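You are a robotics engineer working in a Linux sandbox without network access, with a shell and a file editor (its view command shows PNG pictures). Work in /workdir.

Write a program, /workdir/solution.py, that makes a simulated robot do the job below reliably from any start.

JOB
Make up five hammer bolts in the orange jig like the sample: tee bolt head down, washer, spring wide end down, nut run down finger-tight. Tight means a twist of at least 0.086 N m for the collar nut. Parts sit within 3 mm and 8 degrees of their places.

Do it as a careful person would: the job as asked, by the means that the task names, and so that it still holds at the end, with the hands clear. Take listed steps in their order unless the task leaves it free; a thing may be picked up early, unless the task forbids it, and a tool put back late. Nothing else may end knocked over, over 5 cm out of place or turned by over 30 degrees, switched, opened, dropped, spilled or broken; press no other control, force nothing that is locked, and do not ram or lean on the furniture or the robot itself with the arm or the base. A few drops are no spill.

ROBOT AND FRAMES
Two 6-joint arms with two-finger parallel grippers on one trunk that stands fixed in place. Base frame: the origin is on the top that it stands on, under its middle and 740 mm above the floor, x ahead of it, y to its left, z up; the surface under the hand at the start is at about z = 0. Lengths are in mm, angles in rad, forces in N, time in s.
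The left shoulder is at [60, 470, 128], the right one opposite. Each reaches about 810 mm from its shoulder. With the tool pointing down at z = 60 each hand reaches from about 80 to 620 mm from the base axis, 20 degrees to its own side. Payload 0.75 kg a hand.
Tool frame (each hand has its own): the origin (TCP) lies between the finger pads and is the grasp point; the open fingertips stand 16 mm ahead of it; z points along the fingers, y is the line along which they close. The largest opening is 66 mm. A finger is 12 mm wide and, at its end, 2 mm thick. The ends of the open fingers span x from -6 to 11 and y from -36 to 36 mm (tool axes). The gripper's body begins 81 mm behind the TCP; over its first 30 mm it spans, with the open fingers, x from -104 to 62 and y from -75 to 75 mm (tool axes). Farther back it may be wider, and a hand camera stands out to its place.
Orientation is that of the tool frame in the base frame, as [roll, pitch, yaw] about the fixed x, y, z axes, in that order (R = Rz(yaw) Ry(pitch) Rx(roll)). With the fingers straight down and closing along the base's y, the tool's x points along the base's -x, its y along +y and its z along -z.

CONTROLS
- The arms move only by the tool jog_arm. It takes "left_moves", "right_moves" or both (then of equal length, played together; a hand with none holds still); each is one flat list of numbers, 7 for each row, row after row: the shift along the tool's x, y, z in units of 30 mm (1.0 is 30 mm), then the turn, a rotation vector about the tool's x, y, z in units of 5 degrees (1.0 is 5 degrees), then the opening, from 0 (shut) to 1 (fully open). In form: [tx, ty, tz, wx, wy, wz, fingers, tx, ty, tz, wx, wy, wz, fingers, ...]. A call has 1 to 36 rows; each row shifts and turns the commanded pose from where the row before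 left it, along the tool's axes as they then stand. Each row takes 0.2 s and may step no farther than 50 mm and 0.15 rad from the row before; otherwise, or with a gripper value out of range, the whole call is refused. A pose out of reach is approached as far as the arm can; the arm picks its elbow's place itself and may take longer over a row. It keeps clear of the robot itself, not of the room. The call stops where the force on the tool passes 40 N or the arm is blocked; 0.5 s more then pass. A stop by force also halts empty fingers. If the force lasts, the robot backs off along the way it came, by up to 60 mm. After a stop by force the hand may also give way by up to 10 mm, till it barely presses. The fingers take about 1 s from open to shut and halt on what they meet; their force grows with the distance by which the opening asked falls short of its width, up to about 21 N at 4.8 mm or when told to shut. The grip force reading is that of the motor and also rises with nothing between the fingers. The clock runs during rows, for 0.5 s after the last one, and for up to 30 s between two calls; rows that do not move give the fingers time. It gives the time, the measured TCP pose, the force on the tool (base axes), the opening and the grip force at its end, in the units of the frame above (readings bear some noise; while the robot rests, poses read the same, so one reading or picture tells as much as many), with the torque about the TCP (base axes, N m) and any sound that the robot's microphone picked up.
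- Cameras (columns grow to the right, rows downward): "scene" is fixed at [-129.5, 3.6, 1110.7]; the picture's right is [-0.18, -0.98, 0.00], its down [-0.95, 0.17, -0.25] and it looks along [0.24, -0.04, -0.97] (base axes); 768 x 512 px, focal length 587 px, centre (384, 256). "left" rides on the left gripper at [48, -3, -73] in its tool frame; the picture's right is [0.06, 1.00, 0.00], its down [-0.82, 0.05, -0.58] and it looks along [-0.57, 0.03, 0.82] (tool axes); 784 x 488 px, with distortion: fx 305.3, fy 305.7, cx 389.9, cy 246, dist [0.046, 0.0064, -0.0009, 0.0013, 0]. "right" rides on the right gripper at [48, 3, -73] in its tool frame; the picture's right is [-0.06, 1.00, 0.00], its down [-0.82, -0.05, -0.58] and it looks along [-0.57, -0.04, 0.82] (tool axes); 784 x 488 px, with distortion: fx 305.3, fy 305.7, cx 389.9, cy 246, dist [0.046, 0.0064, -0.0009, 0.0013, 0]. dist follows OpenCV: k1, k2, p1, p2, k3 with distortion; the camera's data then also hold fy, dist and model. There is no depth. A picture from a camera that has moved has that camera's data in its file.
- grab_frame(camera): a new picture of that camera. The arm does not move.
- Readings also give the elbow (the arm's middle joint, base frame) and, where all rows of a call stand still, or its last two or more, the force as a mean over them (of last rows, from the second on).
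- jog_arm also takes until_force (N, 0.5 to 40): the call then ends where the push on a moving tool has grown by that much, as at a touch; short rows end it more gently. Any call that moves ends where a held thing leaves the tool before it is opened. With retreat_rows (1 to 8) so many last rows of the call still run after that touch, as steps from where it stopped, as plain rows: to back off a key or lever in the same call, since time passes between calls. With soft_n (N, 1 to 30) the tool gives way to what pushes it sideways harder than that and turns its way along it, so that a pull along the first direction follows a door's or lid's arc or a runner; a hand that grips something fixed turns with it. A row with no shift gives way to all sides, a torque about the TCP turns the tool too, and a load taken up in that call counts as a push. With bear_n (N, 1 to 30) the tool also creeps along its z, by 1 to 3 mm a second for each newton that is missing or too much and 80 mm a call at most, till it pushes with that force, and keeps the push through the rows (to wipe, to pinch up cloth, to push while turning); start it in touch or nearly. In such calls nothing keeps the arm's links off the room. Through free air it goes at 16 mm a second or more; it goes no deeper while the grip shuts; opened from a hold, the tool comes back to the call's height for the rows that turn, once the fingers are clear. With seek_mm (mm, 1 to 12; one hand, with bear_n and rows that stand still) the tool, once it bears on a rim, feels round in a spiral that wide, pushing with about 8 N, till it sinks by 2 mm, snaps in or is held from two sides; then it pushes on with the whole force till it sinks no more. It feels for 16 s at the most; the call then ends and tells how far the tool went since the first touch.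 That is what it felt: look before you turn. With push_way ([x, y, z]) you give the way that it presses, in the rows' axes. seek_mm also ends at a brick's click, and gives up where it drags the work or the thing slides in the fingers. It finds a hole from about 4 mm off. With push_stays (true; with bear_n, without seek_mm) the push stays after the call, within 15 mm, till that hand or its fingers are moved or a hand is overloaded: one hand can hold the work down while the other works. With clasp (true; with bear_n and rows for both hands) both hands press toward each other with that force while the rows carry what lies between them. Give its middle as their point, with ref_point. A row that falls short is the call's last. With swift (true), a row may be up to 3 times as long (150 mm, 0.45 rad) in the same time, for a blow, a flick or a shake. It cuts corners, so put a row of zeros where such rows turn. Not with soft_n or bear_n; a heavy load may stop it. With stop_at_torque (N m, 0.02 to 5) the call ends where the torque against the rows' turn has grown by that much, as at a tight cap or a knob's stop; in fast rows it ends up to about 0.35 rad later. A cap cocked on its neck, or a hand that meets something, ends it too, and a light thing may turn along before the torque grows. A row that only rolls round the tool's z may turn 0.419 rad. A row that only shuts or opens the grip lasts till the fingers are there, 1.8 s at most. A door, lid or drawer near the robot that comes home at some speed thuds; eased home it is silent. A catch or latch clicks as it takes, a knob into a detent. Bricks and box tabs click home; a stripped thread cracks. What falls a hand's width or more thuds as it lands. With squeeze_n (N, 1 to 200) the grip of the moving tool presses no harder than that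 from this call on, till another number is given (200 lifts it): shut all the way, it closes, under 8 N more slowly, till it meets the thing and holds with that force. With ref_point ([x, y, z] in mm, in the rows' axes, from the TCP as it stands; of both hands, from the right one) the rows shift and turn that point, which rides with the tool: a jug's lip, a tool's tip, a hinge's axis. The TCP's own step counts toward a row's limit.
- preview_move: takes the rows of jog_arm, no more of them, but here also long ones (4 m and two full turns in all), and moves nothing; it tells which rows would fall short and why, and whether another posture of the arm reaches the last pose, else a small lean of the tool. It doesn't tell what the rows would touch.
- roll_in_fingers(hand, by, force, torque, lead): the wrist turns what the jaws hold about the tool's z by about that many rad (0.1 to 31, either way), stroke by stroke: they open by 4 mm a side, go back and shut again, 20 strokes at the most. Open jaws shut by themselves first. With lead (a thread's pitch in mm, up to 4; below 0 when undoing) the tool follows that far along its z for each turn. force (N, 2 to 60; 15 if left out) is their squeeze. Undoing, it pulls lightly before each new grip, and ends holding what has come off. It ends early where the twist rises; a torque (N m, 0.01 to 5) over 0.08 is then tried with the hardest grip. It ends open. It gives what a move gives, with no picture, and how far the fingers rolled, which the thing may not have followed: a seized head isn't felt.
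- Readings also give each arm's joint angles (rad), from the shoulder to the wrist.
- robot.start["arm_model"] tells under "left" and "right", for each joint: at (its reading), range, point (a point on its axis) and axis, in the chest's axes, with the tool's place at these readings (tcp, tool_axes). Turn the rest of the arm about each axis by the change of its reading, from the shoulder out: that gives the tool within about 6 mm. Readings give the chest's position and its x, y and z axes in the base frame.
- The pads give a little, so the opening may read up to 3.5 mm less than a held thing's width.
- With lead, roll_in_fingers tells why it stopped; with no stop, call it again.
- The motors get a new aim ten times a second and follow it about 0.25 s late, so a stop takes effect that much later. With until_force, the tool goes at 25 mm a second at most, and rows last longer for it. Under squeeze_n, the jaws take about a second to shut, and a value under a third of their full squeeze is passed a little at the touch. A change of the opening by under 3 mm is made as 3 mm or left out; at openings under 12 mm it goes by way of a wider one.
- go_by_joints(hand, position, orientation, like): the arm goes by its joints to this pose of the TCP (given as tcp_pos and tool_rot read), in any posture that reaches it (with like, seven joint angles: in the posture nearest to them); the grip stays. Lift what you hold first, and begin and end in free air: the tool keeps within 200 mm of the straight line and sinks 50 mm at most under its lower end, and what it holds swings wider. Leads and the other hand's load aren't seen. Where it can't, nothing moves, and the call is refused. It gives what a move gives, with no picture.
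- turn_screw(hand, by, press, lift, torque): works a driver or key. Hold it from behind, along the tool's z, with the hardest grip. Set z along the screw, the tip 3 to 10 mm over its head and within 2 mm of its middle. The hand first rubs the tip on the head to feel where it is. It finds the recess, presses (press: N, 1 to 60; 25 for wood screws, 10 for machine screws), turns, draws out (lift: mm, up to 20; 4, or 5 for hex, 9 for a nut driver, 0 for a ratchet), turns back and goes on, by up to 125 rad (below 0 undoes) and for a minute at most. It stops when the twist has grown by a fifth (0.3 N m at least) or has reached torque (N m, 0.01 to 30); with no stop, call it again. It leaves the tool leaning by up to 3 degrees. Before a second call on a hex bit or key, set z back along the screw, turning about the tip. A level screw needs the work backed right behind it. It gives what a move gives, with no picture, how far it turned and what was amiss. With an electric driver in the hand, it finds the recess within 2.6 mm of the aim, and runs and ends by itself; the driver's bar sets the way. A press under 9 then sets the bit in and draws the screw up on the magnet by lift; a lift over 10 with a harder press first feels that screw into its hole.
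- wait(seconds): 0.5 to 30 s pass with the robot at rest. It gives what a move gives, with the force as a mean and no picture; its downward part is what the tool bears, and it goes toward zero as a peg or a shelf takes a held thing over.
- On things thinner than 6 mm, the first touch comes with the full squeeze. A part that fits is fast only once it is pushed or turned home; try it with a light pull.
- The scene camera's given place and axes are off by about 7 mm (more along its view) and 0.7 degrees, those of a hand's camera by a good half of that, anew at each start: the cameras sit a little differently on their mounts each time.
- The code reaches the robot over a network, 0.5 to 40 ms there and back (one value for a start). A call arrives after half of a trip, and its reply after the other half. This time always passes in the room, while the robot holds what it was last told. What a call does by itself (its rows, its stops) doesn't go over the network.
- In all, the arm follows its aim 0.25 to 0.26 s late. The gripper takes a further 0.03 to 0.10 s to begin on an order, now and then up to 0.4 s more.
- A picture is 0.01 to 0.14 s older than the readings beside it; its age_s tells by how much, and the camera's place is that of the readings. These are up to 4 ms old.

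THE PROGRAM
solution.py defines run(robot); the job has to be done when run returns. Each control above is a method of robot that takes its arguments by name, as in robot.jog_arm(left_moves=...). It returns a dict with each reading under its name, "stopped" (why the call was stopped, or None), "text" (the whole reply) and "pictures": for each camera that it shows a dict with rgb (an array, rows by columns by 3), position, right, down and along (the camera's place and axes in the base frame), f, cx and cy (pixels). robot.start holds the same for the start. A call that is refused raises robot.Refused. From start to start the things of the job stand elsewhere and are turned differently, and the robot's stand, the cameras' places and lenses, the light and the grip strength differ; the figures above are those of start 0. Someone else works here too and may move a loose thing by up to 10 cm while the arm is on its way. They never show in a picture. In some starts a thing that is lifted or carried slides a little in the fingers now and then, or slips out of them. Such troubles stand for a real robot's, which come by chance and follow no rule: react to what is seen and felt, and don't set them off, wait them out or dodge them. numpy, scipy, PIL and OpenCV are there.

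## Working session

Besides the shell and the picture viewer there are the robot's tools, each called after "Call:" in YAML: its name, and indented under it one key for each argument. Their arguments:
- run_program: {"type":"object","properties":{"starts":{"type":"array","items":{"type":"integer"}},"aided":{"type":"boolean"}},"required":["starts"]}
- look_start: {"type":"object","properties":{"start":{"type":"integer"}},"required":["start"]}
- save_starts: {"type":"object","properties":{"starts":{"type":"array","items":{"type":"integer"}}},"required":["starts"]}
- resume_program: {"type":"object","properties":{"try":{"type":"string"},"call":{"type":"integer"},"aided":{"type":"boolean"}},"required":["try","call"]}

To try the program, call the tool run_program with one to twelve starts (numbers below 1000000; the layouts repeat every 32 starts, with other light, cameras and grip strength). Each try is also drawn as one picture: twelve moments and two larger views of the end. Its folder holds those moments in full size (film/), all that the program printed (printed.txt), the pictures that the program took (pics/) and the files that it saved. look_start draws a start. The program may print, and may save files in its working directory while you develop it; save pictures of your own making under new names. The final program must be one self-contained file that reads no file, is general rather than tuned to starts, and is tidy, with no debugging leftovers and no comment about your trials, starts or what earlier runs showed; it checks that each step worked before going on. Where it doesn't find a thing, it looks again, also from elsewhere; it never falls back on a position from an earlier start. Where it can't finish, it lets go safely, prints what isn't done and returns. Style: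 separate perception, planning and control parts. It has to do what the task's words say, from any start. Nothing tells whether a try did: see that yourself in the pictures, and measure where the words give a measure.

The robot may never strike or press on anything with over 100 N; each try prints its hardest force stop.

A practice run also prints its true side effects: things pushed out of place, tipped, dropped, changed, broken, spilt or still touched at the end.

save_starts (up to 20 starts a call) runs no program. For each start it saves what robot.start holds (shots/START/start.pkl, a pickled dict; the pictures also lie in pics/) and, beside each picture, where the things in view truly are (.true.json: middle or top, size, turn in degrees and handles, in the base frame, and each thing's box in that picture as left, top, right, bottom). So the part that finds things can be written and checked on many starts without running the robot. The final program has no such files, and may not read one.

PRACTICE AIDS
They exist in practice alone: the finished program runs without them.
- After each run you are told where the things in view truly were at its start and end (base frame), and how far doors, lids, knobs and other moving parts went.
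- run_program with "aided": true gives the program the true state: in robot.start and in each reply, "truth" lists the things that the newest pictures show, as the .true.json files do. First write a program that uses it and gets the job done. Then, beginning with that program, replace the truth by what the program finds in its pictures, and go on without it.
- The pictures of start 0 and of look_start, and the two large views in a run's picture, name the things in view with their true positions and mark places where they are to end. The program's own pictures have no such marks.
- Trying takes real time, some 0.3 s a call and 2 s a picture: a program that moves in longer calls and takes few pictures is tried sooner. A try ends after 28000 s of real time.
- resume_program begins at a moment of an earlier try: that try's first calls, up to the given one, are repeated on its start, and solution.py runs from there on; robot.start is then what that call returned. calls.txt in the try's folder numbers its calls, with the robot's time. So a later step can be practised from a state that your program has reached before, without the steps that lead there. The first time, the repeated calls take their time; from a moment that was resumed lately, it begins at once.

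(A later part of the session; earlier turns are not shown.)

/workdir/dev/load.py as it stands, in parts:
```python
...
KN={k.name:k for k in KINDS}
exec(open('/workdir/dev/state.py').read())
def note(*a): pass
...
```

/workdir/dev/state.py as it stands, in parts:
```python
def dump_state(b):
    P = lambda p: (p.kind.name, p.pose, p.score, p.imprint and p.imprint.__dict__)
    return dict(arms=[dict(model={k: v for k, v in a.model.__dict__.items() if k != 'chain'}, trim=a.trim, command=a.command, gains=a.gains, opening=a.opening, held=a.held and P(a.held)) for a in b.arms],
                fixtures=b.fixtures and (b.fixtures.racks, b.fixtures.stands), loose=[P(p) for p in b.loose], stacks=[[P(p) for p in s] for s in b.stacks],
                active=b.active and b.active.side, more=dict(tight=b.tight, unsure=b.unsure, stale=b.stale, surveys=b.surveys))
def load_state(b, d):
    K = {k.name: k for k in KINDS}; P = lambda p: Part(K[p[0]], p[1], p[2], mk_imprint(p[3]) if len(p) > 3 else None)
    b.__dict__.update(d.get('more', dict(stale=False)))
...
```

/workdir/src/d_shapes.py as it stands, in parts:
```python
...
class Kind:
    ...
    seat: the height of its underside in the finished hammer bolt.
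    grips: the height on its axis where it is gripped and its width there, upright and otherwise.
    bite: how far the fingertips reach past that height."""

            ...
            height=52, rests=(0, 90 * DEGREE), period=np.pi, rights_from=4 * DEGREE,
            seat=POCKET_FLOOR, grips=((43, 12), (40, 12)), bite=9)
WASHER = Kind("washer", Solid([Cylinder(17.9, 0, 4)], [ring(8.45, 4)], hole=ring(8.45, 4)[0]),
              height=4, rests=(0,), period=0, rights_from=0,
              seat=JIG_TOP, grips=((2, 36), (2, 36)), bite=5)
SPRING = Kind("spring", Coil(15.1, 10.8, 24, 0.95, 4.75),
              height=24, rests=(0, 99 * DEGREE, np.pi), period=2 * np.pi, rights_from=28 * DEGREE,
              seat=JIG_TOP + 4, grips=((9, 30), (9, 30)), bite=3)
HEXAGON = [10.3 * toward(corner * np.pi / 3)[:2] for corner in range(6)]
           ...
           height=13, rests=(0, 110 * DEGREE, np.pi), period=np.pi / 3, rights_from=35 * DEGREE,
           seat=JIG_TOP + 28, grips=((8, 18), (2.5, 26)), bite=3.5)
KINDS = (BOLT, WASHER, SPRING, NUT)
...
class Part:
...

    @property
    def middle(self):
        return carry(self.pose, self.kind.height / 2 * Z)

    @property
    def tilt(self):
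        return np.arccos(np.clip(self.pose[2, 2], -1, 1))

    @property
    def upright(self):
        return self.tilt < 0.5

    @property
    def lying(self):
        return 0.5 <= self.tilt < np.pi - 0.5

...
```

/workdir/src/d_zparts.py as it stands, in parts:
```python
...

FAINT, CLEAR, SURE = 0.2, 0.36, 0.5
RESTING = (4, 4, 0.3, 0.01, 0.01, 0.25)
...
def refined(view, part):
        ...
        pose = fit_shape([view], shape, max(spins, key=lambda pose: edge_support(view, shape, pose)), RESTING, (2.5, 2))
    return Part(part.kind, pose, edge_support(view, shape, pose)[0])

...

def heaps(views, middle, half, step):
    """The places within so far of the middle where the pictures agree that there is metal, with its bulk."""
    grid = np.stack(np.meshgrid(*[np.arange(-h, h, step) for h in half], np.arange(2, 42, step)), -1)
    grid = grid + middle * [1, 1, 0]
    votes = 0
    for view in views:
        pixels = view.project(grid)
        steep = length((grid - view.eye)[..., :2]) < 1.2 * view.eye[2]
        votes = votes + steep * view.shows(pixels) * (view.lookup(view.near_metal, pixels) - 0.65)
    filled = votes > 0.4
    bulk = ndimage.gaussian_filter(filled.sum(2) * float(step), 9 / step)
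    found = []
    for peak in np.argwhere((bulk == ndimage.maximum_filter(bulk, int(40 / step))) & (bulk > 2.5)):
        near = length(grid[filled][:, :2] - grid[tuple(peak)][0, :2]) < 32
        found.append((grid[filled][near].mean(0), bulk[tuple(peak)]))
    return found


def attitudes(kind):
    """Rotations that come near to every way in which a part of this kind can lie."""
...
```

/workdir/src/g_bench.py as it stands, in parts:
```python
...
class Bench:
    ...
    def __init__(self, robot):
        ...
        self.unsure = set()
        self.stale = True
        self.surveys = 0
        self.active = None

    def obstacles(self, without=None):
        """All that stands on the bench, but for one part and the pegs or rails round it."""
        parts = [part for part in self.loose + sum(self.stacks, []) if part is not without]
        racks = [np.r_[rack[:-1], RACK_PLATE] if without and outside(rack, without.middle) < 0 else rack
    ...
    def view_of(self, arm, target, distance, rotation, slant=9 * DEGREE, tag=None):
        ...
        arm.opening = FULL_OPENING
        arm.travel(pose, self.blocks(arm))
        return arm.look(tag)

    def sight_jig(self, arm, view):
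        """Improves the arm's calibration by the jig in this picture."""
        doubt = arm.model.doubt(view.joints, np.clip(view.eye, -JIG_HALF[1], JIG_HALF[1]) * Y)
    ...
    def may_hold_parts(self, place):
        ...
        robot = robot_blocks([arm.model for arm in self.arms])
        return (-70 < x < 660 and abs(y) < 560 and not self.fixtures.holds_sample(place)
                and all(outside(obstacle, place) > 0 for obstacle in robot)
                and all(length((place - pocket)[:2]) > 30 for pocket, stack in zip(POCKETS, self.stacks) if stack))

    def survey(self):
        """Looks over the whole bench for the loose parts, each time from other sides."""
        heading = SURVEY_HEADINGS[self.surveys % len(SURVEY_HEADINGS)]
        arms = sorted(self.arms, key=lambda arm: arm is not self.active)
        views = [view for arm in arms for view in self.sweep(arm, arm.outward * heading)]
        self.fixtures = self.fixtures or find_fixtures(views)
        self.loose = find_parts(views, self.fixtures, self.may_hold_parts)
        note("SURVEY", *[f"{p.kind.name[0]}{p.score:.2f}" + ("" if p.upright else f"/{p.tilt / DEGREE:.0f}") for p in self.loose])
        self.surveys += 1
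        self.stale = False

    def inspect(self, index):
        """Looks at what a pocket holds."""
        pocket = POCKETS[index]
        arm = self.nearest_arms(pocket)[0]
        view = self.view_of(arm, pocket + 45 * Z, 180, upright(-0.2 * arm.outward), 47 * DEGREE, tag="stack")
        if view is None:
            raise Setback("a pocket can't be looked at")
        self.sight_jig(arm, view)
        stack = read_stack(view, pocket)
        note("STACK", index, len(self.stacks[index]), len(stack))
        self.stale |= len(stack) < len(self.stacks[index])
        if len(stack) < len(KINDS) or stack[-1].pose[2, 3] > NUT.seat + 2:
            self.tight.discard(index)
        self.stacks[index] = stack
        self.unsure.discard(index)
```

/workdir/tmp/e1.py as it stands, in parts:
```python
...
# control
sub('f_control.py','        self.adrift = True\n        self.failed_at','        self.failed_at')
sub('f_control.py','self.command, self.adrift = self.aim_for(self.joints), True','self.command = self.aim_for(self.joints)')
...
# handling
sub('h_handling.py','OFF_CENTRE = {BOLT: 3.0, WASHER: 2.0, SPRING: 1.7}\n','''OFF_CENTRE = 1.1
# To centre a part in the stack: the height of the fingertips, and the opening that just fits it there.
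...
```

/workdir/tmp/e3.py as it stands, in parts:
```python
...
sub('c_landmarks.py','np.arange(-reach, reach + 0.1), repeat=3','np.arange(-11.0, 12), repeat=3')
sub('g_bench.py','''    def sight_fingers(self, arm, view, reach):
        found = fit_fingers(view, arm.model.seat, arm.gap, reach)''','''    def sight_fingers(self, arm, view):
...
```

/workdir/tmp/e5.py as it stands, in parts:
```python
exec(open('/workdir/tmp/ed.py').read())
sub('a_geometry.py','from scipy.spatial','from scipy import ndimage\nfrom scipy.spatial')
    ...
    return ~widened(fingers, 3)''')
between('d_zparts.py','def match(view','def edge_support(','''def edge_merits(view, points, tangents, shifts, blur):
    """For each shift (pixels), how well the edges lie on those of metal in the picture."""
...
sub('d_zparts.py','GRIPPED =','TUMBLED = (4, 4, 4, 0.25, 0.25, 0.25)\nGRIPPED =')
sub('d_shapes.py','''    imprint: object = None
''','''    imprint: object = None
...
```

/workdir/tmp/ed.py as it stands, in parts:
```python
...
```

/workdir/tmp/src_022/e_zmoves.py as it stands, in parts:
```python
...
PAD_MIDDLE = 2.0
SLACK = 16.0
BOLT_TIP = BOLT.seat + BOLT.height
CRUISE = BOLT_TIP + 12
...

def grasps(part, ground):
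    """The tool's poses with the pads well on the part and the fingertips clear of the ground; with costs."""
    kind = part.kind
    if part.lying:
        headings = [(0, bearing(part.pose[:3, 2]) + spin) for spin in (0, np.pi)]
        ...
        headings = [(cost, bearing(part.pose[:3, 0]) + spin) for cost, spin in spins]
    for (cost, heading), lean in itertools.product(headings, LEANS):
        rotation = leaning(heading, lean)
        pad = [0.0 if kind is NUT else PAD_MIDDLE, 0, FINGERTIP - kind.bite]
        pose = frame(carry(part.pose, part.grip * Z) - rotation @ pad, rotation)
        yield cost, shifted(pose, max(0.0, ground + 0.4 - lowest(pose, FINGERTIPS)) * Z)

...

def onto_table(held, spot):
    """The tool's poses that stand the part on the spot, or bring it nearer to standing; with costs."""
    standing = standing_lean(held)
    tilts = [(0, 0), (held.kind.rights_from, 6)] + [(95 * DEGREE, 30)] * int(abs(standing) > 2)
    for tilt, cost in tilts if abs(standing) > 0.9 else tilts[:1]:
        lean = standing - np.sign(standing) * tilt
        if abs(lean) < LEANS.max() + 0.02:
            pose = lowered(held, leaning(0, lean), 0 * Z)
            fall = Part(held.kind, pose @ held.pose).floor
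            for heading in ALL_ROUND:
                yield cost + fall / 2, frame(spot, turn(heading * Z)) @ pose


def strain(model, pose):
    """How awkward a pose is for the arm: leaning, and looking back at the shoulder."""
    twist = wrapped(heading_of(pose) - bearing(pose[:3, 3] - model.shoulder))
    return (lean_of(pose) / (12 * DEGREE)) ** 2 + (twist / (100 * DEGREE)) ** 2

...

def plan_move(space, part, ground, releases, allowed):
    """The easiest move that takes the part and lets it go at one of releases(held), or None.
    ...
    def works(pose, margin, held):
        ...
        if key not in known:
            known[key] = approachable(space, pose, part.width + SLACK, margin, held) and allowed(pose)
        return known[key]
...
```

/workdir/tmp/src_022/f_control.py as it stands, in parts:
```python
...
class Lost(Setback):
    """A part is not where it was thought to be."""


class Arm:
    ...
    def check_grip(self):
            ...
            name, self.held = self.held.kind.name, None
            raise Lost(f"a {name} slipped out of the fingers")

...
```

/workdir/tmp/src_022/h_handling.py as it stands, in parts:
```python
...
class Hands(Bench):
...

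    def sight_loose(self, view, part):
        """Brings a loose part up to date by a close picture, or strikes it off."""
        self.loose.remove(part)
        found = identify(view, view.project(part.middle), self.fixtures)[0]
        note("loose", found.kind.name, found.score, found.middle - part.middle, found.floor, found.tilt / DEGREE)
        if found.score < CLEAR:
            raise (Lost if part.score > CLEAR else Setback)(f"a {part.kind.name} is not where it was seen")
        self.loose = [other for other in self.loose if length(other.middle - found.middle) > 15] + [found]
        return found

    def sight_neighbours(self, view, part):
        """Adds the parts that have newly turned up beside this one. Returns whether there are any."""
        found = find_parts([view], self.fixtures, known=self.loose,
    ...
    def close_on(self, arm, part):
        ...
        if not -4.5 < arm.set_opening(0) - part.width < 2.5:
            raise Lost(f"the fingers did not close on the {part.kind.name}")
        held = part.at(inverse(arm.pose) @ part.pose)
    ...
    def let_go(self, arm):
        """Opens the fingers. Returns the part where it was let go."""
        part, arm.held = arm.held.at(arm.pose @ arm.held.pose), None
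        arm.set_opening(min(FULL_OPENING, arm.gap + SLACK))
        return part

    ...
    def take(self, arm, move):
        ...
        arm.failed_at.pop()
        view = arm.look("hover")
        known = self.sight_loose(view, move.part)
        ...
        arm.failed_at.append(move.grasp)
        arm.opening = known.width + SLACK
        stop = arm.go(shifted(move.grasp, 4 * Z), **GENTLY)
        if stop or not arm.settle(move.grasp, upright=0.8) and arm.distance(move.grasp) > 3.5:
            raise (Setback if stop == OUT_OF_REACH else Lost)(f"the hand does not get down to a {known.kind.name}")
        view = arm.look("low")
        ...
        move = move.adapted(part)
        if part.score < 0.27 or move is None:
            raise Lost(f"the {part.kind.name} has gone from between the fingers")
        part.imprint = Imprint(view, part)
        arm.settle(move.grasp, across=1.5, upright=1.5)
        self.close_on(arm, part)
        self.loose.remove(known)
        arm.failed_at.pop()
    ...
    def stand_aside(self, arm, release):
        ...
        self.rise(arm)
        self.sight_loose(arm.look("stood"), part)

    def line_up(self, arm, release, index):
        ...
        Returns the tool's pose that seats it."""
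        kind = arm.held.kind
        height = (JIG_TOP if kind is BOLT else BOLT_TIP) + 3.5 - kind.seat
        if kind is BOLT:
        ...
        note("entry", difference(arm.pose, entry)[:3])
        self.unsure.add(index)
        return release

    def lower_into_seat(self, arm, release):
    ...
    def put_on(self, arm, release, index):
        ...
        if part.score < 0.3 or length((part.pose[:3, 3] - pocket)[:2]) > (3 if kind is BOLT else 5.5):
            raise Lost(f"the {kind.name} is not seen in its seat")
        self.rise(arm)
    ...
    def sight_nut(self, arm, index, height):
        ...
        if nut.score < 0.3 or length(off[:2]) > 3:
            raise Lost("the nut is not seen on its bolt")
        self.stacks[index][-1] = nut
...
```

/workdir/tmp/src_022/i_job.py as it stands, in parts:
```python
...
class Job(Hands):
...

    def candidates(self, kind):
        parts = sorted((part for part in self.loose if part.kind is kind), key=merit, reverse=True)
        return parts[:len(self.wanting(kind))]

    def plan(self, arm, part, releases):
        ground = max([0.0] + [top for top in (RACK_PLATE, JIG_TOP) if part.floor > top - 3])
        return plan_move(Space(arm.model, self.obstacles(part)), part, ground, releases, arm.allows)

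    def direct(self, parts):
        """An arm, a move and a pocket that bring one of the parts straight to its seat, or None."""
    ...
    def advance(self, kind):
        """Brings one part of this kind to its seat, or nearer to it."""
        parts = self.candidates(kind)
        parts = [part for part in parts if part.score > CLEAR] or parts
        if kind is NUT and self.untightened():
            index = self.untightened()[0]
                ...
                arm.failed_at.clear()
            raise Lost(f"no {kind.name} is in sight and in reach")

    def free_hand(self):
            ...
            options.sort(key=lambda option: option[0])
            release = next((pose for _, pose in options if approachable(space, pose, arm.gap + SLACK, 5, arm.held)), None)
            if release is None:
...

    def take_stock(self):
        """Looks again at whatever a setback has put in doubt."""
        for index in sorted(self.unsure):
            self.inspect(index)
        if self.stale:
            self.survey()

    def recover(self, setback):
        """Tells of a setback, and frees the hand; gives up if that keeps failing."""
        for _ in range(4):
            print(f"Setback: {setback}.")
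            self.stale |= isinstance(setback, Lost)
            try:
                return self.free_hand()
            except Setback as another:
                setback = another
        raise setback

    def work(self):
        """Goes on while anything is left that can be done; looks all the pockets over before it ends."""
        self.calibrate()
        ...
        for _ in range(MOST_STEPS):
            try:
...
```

```bash
cd /workdir && cat > tmp/e6.py <<'EOF'
exec(open('/workdir/tmp/ed.py').read())
between('d_zparts.py','def heaps(','def attitudes(','''def heaps(views, middle, half, step):
    """The places round the middle where the pictures agree on a lump of metal, each with its density."""
    grid = np.stack(np.meshgrid(*[np.arange(-h, h, step) for h in half], np.arange(2, 42, step)), -1)
    grid, votes = grid + middle * [1, 1, 0], 0
    for view in views:
        pixels = view.project(grid)
        steep = length((grid - view.eye)[..., :2]) < 1.2 * view.eye[2]
        votes = votes + steep * view.shows(pixels) * (view.lookup(cv2.blur(view.metal, (3, 3)), pixels) - 0.55)
    filled = votes > 0.5
    close, wide = (ndimage.gaussian_filter(1.0 * filled, (blur / step, blur / step, 0)) for blur in (9, 35))
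    density, points = (close - wide).max(2), grid[filled]
    peaks = (density == ndimage.maximum_filter(density, int(40 / step))) & (density > 0.15)
    return [(points[length((points - peak)[:, :2]) < 32].mean(0), value)
            for peak, value in zip(grid[peaks][:, 0], density[peaks])]


''')
sub('d_shapes.py','''        return self.tilt < 0.5
''','''        return self.tilt < 0.15
''')
sub('d_shapes.py','0.5 <= self.tilt < np.pi - 0.5','0.15 <= self.tilt < np.pi - 0.15')
sub('d_shapes.py','''    @property
    def floor(self):''','''    @property
    def slack(self):
        """How much wider than the part the fingers open; less where it has tumbled, maybe into a corner."""
        return 10.0 if self.tumbled else 16.0

    @property
    def floor(self):''')
sub('d_shapes.py','''    @property
    def grip(self):
        return self.kind.grips[0 if self.upright else 1][0]

    @property
    def width(self):
        return self.kind.grips[0 if self.upright else 1][1]
''','''    @property
    def grips(self):
        return self.kind.grips[0 if self.upright else 1][1:]

    @property
    def width(self):
        return self.kind.grips[0 if self.upright else 1][0]
''')
sub('d_shapes.py','grips: the height on its axis where it is gripped and its width there, upright and otherwise.\n    bite: how far the fingertips reach past that height.','grips: its width and the heights on its axis where it can be gripped, upright and otherwise.\n    bite: how far the fingertips reach past such a height.')
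sub('d_shapes.py','grips=((43, 12), (40, 12))','grips=((12, 43), (12, 40, 22))')
sub('d_shapes.py','grips=((2, 36), (2, 36))','grips=((36, 2), (36, 2))')
sub('d_shapes.py','grips=((9, 30), (9, 30))','grips=((30, 9), (30, 9))')
sub('d_shapes.py','grips=((8, 18), (2.5, 26))','grips=((18, 8), (26, 2.5))')
sub('d_shapes.py','period=0, rights_from=0,','period=0, rights_from=45 * DEGREE,')
sub('e_zmoves.py','''    for (cost, heading), lean in itertools.product(headings, LEANS):''','''    for (cost, heading), lean, grip in itertools.product(headings, LEANS, part.grips):''')
sub('e_zmoves.py','''        pose = frame(carry(part.pose, part.grip * Z) - rotation @ pad, rotation)
        yield cost, shifted(pose, max(0.0, ground + 0.4 - lowest(pose, FINGERTIPS)) * Z)''','''        pose = frame(carry(part.pose, grip * Z) - rotation @ pad, rotation)
        yield cost + part.grips[0] - grip, shifted(pose, max(0.0, ground + 0.4 - lowest(pose, FINGERTIPS)) * Z)''')
between('e_zmoves.py','def onto_table(','def strain(','''def onto_table(held, spot):
    """The tool's poses that stand the part on the spot, bring it nearer to standing, or lay it there; with costs."""
    standing = standing_lean(held)
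    leans = [(standing, 0)]
    if abs(standing) > 0.9:
        leans += [(standing - np.sign(standing) * held.kind.rights_from, 6), (0, 70)]
    if abs(standing) > 2:
        leans += [(standing - np.sign(standing) * 95 * DEGREE, 30)]
    for lean, cost in leans:
        if abs(lean) < LEANS.max() + 0.02:
            pose = lowered(held, leaning(0, lean), 0 * Z)
            fall = Part(held.kind, pose @ held.pose).floor
            for heading in ALL_ROUND:
                yield cost + fall / 2, frame(spot, turn(heading * Z)) @ pose


''')
sub('e_zmoves.py','SLACK = 16.0\n','')
sub('e_zmoves.py','part.width + SLACK, margin, held)','part.width + part.slack, margin, held)')
sub('e_zmoves.py','''def plan_move(space, part, ground, releases, allowed):''','''def ground_under(part):
    return max([0.0] + [top for top in (RACK_PLATE, JIG_TOP) if part.floor > top - 3])


def plan_move(space, part, releases, allowed):''')
sub('e_zmoves.py','grasps(part, ground):\n        if joints_at','grasps(part):\n        if joints_at')
sub('e_zmoves.py','def grasps(part, ground):','def grasps(part):')
sub('e_zmoves.py','''    kind = part.kind
    if part.lying:''','''    kind, ground = part.kind, ground_under(part)
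    if part.lying:''')
s=open('/workdir/src/e_zmoves.py').read();blk=s[s.index('def ground_under'):s.index('def plan_move')]
s=s.replace(blk,'').replace('def grasps(',blk+'def grasps(');open('/workdir/src/e_zmoves.py','w').write(s)
# control
sub('f_control.py','''    """A part is not where it was thought to be."""
''','''    """A part is not where it was thought to be; it may be near the place."""

    def __init__(self, message, place=None):
        super().__init__(message)
        self.place = place
''')
sub('f_control.py','slipped out of the fingers")','slipped out of the fingers", carry(self.pose, FINGERTIP * Z))')
sub('g_bench.py','''        self.stale = True
        self.surveys = 0''','''        self.stale = True
        self.lost_at = None
        self.leads, self.dead_ends = [], []
        self.surveys = 0''')
sub('g_bench.py','''    def obstacles(self, without=None):''','''    @property
    def stacked(self):
        return sum(self.stacks, [])

    def obstacles(self, without=None):''')
sub('g_bench.py','self.loose + sum(self.stacks, [])','self.loose + self.stacked')
sub('g_bench.py','''        arm.travel(pose, self.blocks(arm))
        return arm.look(tag)''','''        try:
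            arm.travel(pose, self.blocks(arm))
        except Setback:
            return None
        return arm.look(tag)''')
sub('g_bench.py','''abs(y) < 560 and not self.fixtures.holds_sample(place)
                and all(outside(obstacle, place) > 0 for obstacle in robot)
                and all(length((place - pocket)[:2]) > 30 for pocket, stack in zip(POCKETS, self.stacks) if stack))''','''abs(y) < 520 and not self.fixtures.holds_sample(place)
                and all(outside(obstacle, place) > 0 for obstacle in robot)
                and all(length((place - pocket)[:2]) > 20 for pocket, stack in zip(POCKETS, self.stacks) if stack))''')
between('g_bench.py','    def survey(self):','    def inspect(','''    def survey(self):
        """Looks over the whole bench for the loose parts, each time from other sides.

        Metal that no part explains is kept as a lead."""
        heading = SURVEY_HEADINGS[self.surveys % len(SURVEY_HEADINGS)]
        arms = sorted(self.arms, key=lambda arm: arm is not self.active)
        views = [view for arm in arms for view in self.sweep(arm, arm.outward * heading)]
        if not (self.fixtures and self.fixtures.stands):
            self.fixtures = find_fixtures(views)
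        views = [blanked(view, self.stacked) for view in views]
        self.loose = find_parts(views, self.fixtures, self.may_hold_parts)
        views = [blanked(view, [part for part in self.loose if part.score > CLEAR]) for view in views]
        found = heaps(views, carry(self.active.model.base, 295 * X), (365, 520), 4)
        self.leads = [(place, density) for place, density in found if self.may_hold_parts(place)]
        note("SURVEY", *[f"{p.kind.name[0]}{p.score:.2f}" + ("" if p.upright else f"/{p.tilt / DEGREE:.0f}") for p in self.loose])
        note("LEADS", *[f"{p[0]:.0f},{p[1]:.0f}:{d:.2f}" for p, d in self.leads])
        self.surveys += 1
        self.stale = False

    def views_round(self, place):
        """Close pictures of a place from up to four sides."""
        views = []
        for arm in self.nearest_arms(place):
            for heading in bearing(place - arm.model.shoulder) + np.array([1.5, 0, -1.5, -2.7, 2.7, -0.8, 0.8]):
                if len(views) < 4 and (view := self.view_of(arm, place, 195, upright(heading), 24 * DEGREE, tag="study")):
                    views.append(view)
            if len(views) >= 3:
                break
        return views

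    def study(self, place):
        """Looks closely at what lies near a place, in whatever way. Returns the part, if it is one."""
        place = place * [1, 1, 0] + 12 * Z
        self.loose = [part for part in self.loose if length((part.middle - place)[:2]) > 24]
        others = self.stacked + [part for part in self.loose if part.score > CLEAR]
        views = [blanked(view, others) for view in self.views_round(place)]
        found = [(density - length(spot - place) / 200, tuple(spot)) for spot, density in heaps(views, place, (70, 70), 2)
                 if self.may_hold_parts(spot)] if len(views) > 1 else []
        parts = [find_tumbled(views, kind, np.array(max(found)[1])) for kind in KINDS if found]
        note("STUDY", place, len(views), found and max(found)[0], *[f"{p.kind.name[0]}{p.score:.2f}/{p.tilt / DEGREE:.0f}" for p in parts])
        part = max(parts, key=lambda part: part.score, default=None)
        if part is None or part.score < CLEAR:
            self.dead_ends.append(place)
            return None
        note("studied", part.kind.name, part.middle, part.floor)
        self.loose = [other for other in self.loose if length(other.middle - part.middle) > 22] + [part]
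        return part

    def search(self, kind):
        """Looks closely at the parts of this kind that can't be taken, and at the best leads, for one that can."""
        def promise(lead):
            near = 0 if self.lost_at is None else min(0.25, length(lead[0] - self.lost_at) / 800)
            return lead[1] - near - 0.3 * sum(length((lead[0] - end)[:2]) < 25 for end in self.dead_ends)

        places = [part.middle for part in self.loose if part.kind is kind and part.score > CLEAR and not part.tumbled]
        places += [place for place, _ in sorted(self.leads, key=promise, reverse=True)[:3]]
        self.leads = []
        if not any(part and part.kind is kind for part in map(self.study, places)):
            raise Lost(f"no {kind.name} is in sight and in reach")

''')
# handling
between('h_handling.py','    def sight_loose(','    def sight_neighbours(','''    def sight_loose(self, view, part):
        """Brings a loose part up to date by a close picture, or strikes it off."""
        self.loose.remove(part)
        found = refined(view, part) if part.tumbled else identify(view, view.project(part.middle), self.fixtures)[0]
        note("loose", found.kind.name, found.score, found.middle - part.middle, found.floor, found.tilt / DEGREE)
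        if found.score < (DISCERNIBLE if part.tumbled else CLEAR):
            raise Lost(f"a {part.kind.name} is not where it was seen", part.middle)
        found.score = max(found.score, part.score * part.tumbled)
        self.loose = [other for other in self.loose if length(other.middle - found.middle) > 15] + [found]
        return found

''')
sub('d_zparts.py','FAINT, CLEAR, SURE = 0.2, 0.36, 0.5','FAINT, DISCERNIBLE, CLEAR, SURE = 0.2, 0.27, 0.36, 0.5')
sub('d_zparts.py','return Part(part.kind, pose, edge_support(view, shape, pose)[0])','return replace(part, pose=pose, score=edge_support(view, shape, pose)[0])')
sub('h_handling.py','''did not close on the {part.kind.name}")''','''did not close on the {part.kind.name}", part.middle)''')
sub('h_handling.py','''        part, arm.held = arm.held.at(arm.pose @ arm.held.pose), None
        arm.set_opening(min(FULL_OPENING, arm.gap + SLACK))''','''        part, arm.held = replace(arm.held, pose=arm.pose @ arm.held.pose, tumbled=False), None
        arm.set_opening(min(FULL_OPENING, arm.gap + part.slack))''')
sub('h_handling.py','view = arm.look("hover")','view = blanked(arm.look("hover"), self.stacked)')
sub('h_handling.py','known.width + SLACK','known.width + known.slack')
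sub('h_handling.py','''            raise (Setback if stop == OUT_OF_REACH else Lost)(f"the hand does not get down to a {known.kind.name}")''','''            raise Lost(f"the hand does not get down to a {known.kind.name}", known.middle)''')
sub('h_handling.py','''        if part.score < 0.27 or move is None:
            raise Lost(f"the {part.kind.name} has gone from between the fingers")''','''        if part.score < DISCERNIBLE or move is None:
            raise Lost(f"the {part.kind.name} has gone from between the fingers", known.middle)''')
sub('h_handling.py','''        self.close_on(arm, part)
        self.loose.remove(known)''','''        if lowest(move.grasp, FINGERTIPS) < ground_under(part) + 2:
            arm.press(move.grasp, 2.5)
        self.close_on(arm, part)
        self.loose.remove(known)''')
sub('h_handling.py','self.sight_loose(arm.look("stood"), part)','self.sight_loose(blanked(arm.look("stood"), self.stacked), part)')
sub('h_handling.py','is not seen in its seat")','is not seen in its seat", pocket)')
sub('h_handling.py','"the nut is not seen on its bolt")','"the nut is not seen on its bolt", pocket)')
sub('h_handling.py','''        self.unsure.add(index)
        return release''','''        return release''')
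sub('h_handling.py','''        kind = arm.held.kind
        height =''','''        self.unsure.add(index)
        kind = arm.held.kind
        height =''')
# job
between('i_job.py','    def candidates(','    def direct(','''    def candidates(self, kind):
        return sorted((part for part in self.loose if part.kind is kind and part.score > CLEAR), key=merit, reverse=True)

    def plan(self, arm, part, releases):
        return plan_move(Space(arm.model, self.obstacles(part)), part, releases, arm.allows)

''')
sub('i_job.py','''        parts = self.candidates(kind)
        parts = [part for part in parts if part.score > CLEAR] or parts
''','''        parts = self.candidates(kind)[:len(self.wanting(kind))]
''')
sub('i_job.py','''            raise Lost(f"no {kind.name} is in sight and in reach")''','''            self.search(kind)''')
sub('i_job.py','arm.gap + SLACK))\n        self.rise','arm.gap + 16))\n        self.rise')
sub('i_job.py','arm.gap + SLACK, 5','arm.gap + 16, 5')
between('i_job.py','    def take_stock(','    def work(','''    def take_stock(self):
        """Looks again at whatever a setback has put in doubt."""
        for index in sorted(self.unsure):
            self.inspect(index)
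        if self.missed:
            self.missed = False
            self.stale |= self.study(self.lost_at) is None
        if self.stale:
            self.survey()

    def recover(self, setback):
        """Tells of a setback, and frees the hand; gives up if that keeps failing."""
        for _ in range(4):
            print(f"Setback: {setback}.")
            if isinstance(setback, Lost) and setback.place is None:
                self.stale = True
            elif isinstance(setback, Lost):
                self.missed, self.lost_at = True, setback.place
            try:
                return self.free_hand()
            except Setback as another:
                setback = another
        raise setback

''')
sub('g_bench.py','        self.lost_at = None\n','        self.missed, self.lost_at = False, None\n')
sub('dev/state.py','P = lambda p: (p.kind.name, p.pose, p.score, p.imprint and p.imprint.__dict__)','P = lambda p: (p.kind.name, p.pose, p.score, p.imprint and p.imprint.__dict__, p.tumbled)')
sub('dev/state.py','mk_imprint(p[3]) if len(p) > 3 else None)','mk_imprint(p[3]) if len(p) > 3 else None, len(p) > 4 and p[4])')
sub('dev/state.py','surveys=b.surveys)','surveys=b.surveys, leads=b.leads, dead_ends=b.dead_ends, lost_at=b.lost_at)')
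EOF
python3 tmp/e6.py; grep -n "SLACK\|\.grip\b" src/*.py; cat > tmp/h2.py <<'EOF'
exec(open('/workdir/tmp/h1.py').read().split("\nfor run,calls")[0])
for run,call,thr in (('022_start24',183,.36),('022_start24',294,.36),('022_start24',294,1),('020_start5',210,.36),('020_start5',255,.4),('019_start10',356,.36),('019_start10',394,.36)):
        R,b=at(run,call);V=[blanked(v,sum(b.stacks,[])) for v in survey_at(R,call)]
        n=[n for n in R.notes if n['call']>call][0];P=[asPart(p) for p in n['state']['loose']]
        W=[blanked(v,[p for p in P if p.score>thr]) for v in V]
        H=sorted([h for h in heaps(W,carry(b.arms[0].model.base,[295,0,0]),(365,520),4) if b.may_hold_parts(h[0])],key=lambda h:-h[1])
        print(run,call,*[('%d,%d,%d'%tuple(h[0])+':%.2f'%h[1]+''.join(p.kind.name[0] for p in P if p.score>.36 and length((p.middle-h[0])[:2])<15)) for h in H[:22]])
EOF
python3 tmp/h2.py
```

```text
022_start24 183 103,-593,27:0.66 -49,-593,28:0.66 228,-60,21:0.61 53,-593,29:0.61 223,72,22:0.52 270,25,17:0.47 272,0,15:0.46 -266,116,19:0.32 119,217,9:0.16
022_start24 294 101,-591,27:0.72 -43,-592,29:0.65 222,-66,23:0.62 228,49,20:0.62 22,-593,29:0.61 -254,120,19:0.31 120,389,8:0.16 18,390,7:0.15 -4,388,10:0.15
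022_start24 294 101,-591,27:0.72 -43,-592,29:0.65 79,-347,15:0.63n 222,-66,23:0.62 228,49,20:0.62 22,-593,29:0.61 218,-338,16:0.61n 150,-288,16:0.60n 128,-186,16:0.57n 39,243,19:0.42w 38,367,19:0.41w 99,274,20:0.40w 39,304,19:0.39w 99,334,20:0.39w -146,-368,17:0.36s 15,-304,19:0.36s -72,-353,17:0.32s -254,120,19:0.31 -205,-206,17:0.18s
020_start5 210 175,39,29:0.64 225,51,20:0.64 222,-63,21:0.64 -42,-123,13:0.41 120,217,9:0.23 -7,218,12:0.20 -117,217,13:0.18
020_start5 255 242,-27,16:0.59 235,38,20:0.57 61,35,8:0.57 178,40,29:0.55 120,217,9:0.23 -38,-143,8:0.21 121,390,9:0.21 -5,218,12:0.20 -10,388,12:0.20
019_start10 356 95,-587,28:0.67 -46,-589,30:0.65 119,216,11:0.20 -4,217,10:0.19 -37,-110,10:0.18 119,387,10:0.16 -10,388,10:0.15
019_start10 394 -31,-589,29:0.71 82,-588,29:0.71 238,54,19:0.59 119,216,9:0.22 -6,217,10:0.17 85,332,26:0.16
```

```bash
cd /workdir && cat > tmp/e7.py <<'EOF'
exec(open('/workdir/tmp/ed.py').read())
sub('d_zparts.py','''    close, wide = (ndimage.gaussian_filter(1.0 * filled, (blur / step, blur / step, 0)) for blur in (9, 35))
    density, points = (close - wide).max(2), grid[filled]
    peaks = (density == ndimage.maximum_filter(density, int(40 / step))) & (density > 0.15)
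''','''    slabs = 1.0 * ndimage.maximum_filter1d(filled, int(12 / step))
    close, wide = (ndimage.gaussian_filter(slabs, (blur / step, blur / step, 0), mode="nearest") for blur in (9, 35))
    density, points = (close - wide).max(2), grid[filled]
    peaks = (density == ndimage.maximum_filter(density, int(40 / step))) & (density > 0.15) & (wide.max(2) < 0.3)
''')
EOF
python3 tmp/e7.py; python3 tmp/h2.py; for r in 020_start5 019_start10; do grep -m1 -A3 -B3 slipped runs/$r/notes.txt | cut -c1-120; done; python3 - <<'EOF'
exec(open('/workdir/dev/load.py').read())
for r,c in (('022_start24',143),('020_start5',170),('019_start10',250)):
    R=Run(r)
    c=[i+1 for i,e in enumerate(R.log) if 'left the tool' in (e[2].get('stopped') or '')][0]
    n=[n for n in R.notes if n['call']>c][0];m=model_of(R,n);o=R.log[c-1][2]
    print(r,c,n['call'],n['side'],carry(m.tool(np.array(o[n['side']+'_joint angles'])[Chain.MOVING]),16*Z))
EOF
```

```text
022_start24 183 -266,116,19:0.32 -36,-116,3:0.24 119,217,9:0.24 -11,218,11:0.17 -13,383,16:0.17 -117,218,10:0.16 8,219,7:0.15
022_start24 294 -254,120,19:0.32 120,389,8:0.26 18,390,7:0.19 -14,388,10:0.19 -11,218,11:0.17 119,218,10:0.16 -116,218,10:0.16
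022_start24 294 79,-347,15:0.65n 149,-288,17:0.65n 218,-338,16:0.63n 128,-186,16:0.63n 38,366,19:0.56w 39,244,19:0.53w 99,334,20:0.52w 99,274,20:0.51w 39,304,19:0.51w 15,-304,19:0.49s -146,-368,17:0.41s -72,-353,17:0.39s -254,120,19:0.32 -205,-206,17:0.25s 120,388,7:0.21 -116,218,10:0.16 -14,388,10:0.15 -11,218,11:0.15
020_start5 210 222,-63,21:0.64 175,39,29:0.64 -42,-123,13:0.48 120,217,9:0.28 -2,218,11:0.26 9,217,9:0.24 -117,217,13:0.20
020_start5 255 60,36,8:0.62 -38,-143,8:0.33 120,217,9:0.28 121,390,9:0.28 -10,388,12:0.27 -9,218,13:0.26 11,391,7:0.21 -117,219,14:0.16
019_start10 356 -37,-110,10:0.27 -36,-72,8:0.26 119,216,11:0.26 -10,388,10:0.25 -8,217,11:0.24 119,387,10:0.24 14,390,8:0.17 8,218,7:0.17 -117,218,10:0.17
019_start10 394 85,332,26:0.32 119,216,9:0.29 -6,217,10:0.24 289,57,11:0.19 -207,289,18:0.19 8,218,7:0.18 -15,387,10:0.18 -117,218,11:0.17
176 loose bolt 0.67 [0.2 -0.3 -0.3] -0.65 0.38
180 low 0.64 [0.1 -0.3 -0.8] [0.1 0.2 -0.1]
182 !! stopped in row 7 (left hand): the held thing left the tool; the commanded pose is now the measured one
182 PRINT Setback: a bolt slipped out of the fingers.
210 SURVEY w0.83 w0.82 n0.76 n0.76 w0.75 w0.74 n0.74 n0.74 w0.69 n0.69 b0.67 s0.62 s0.55 s0.55 s0.54 s0.48 b0.39/91 b0.2
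211 RELAY bolt left [-94.6 365.4 32.3] [-140.1 20.3 49.1] 25.00
214 loose bolt 0.77 [-0.3 -0.2 -0.1] 6.04 0.32
265 loose washer 0.85 [0.5 0.1 0.6] 17.47 0.46
268 low 0.82 [0.3 -0.1 -0.0] [-0.2 -0.4 -0.1]
270 !! stopped in row 9 (left hand): the held thing left the tool; the commanded pose is now the measured one
270 PRINT Setback: a washer slipped out of the fingers.
299 SURVEY w0.77 n0.70 s0.66 n0.65 n0.63 n0.60 s0.58 n0.56 s0.52 s0.52 s0.49 w0.43 n0.35 b0.29 n0.27 b0.22 b0.24/89 b0.2
299 DIRECT washer left [39.4 365.1 19.2] 1 0.00
302 loose washer 0.84 [0.5 -0.0 0.8] 17.72 0.79
022_start24 143 148 left [-210.09  134.67  109.7 ]
020_start5 182 187 left [80.89 21.73 96.29]
019_start10 270 276 left [ 98.11 334.3   77.7 ]
```

```bash
cd /workdir && ls && wc -l src/*.py && cat build.py
```

```text
build.py
dev
pics
runs
shots
solution.py
src
start0
tmp
   142 src/a_geometry.py
   205 src/b_pictures.py
   216 src/c_landmarks.py
   208 src/d_shapes.py
    81 src/d_tfixtures.py
   316 src/d_zparts.py
   172 src/e_planning.py
   178 src/e_zmoves.py
   236 src/f_control.py
   224 src/g_bench.py
   279 src/h_handling.py
   163 src/i_job.py
  2420 total
"""build.py [final | experiment.py]"""
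import sys,glob
s=''.join(open(f).read() for f in sorted(glob.glob('/workdir/src/*.py')))
a=sys.argv[1:] 
if a!=['final']:
    for f in a: s+='\n\n'+open(f).read()
    s+=open('/workdir/dev/devtail.py').read()
compile(s,'solution.py','exec')
open('/workdir/solution.py','w').write(s)
```

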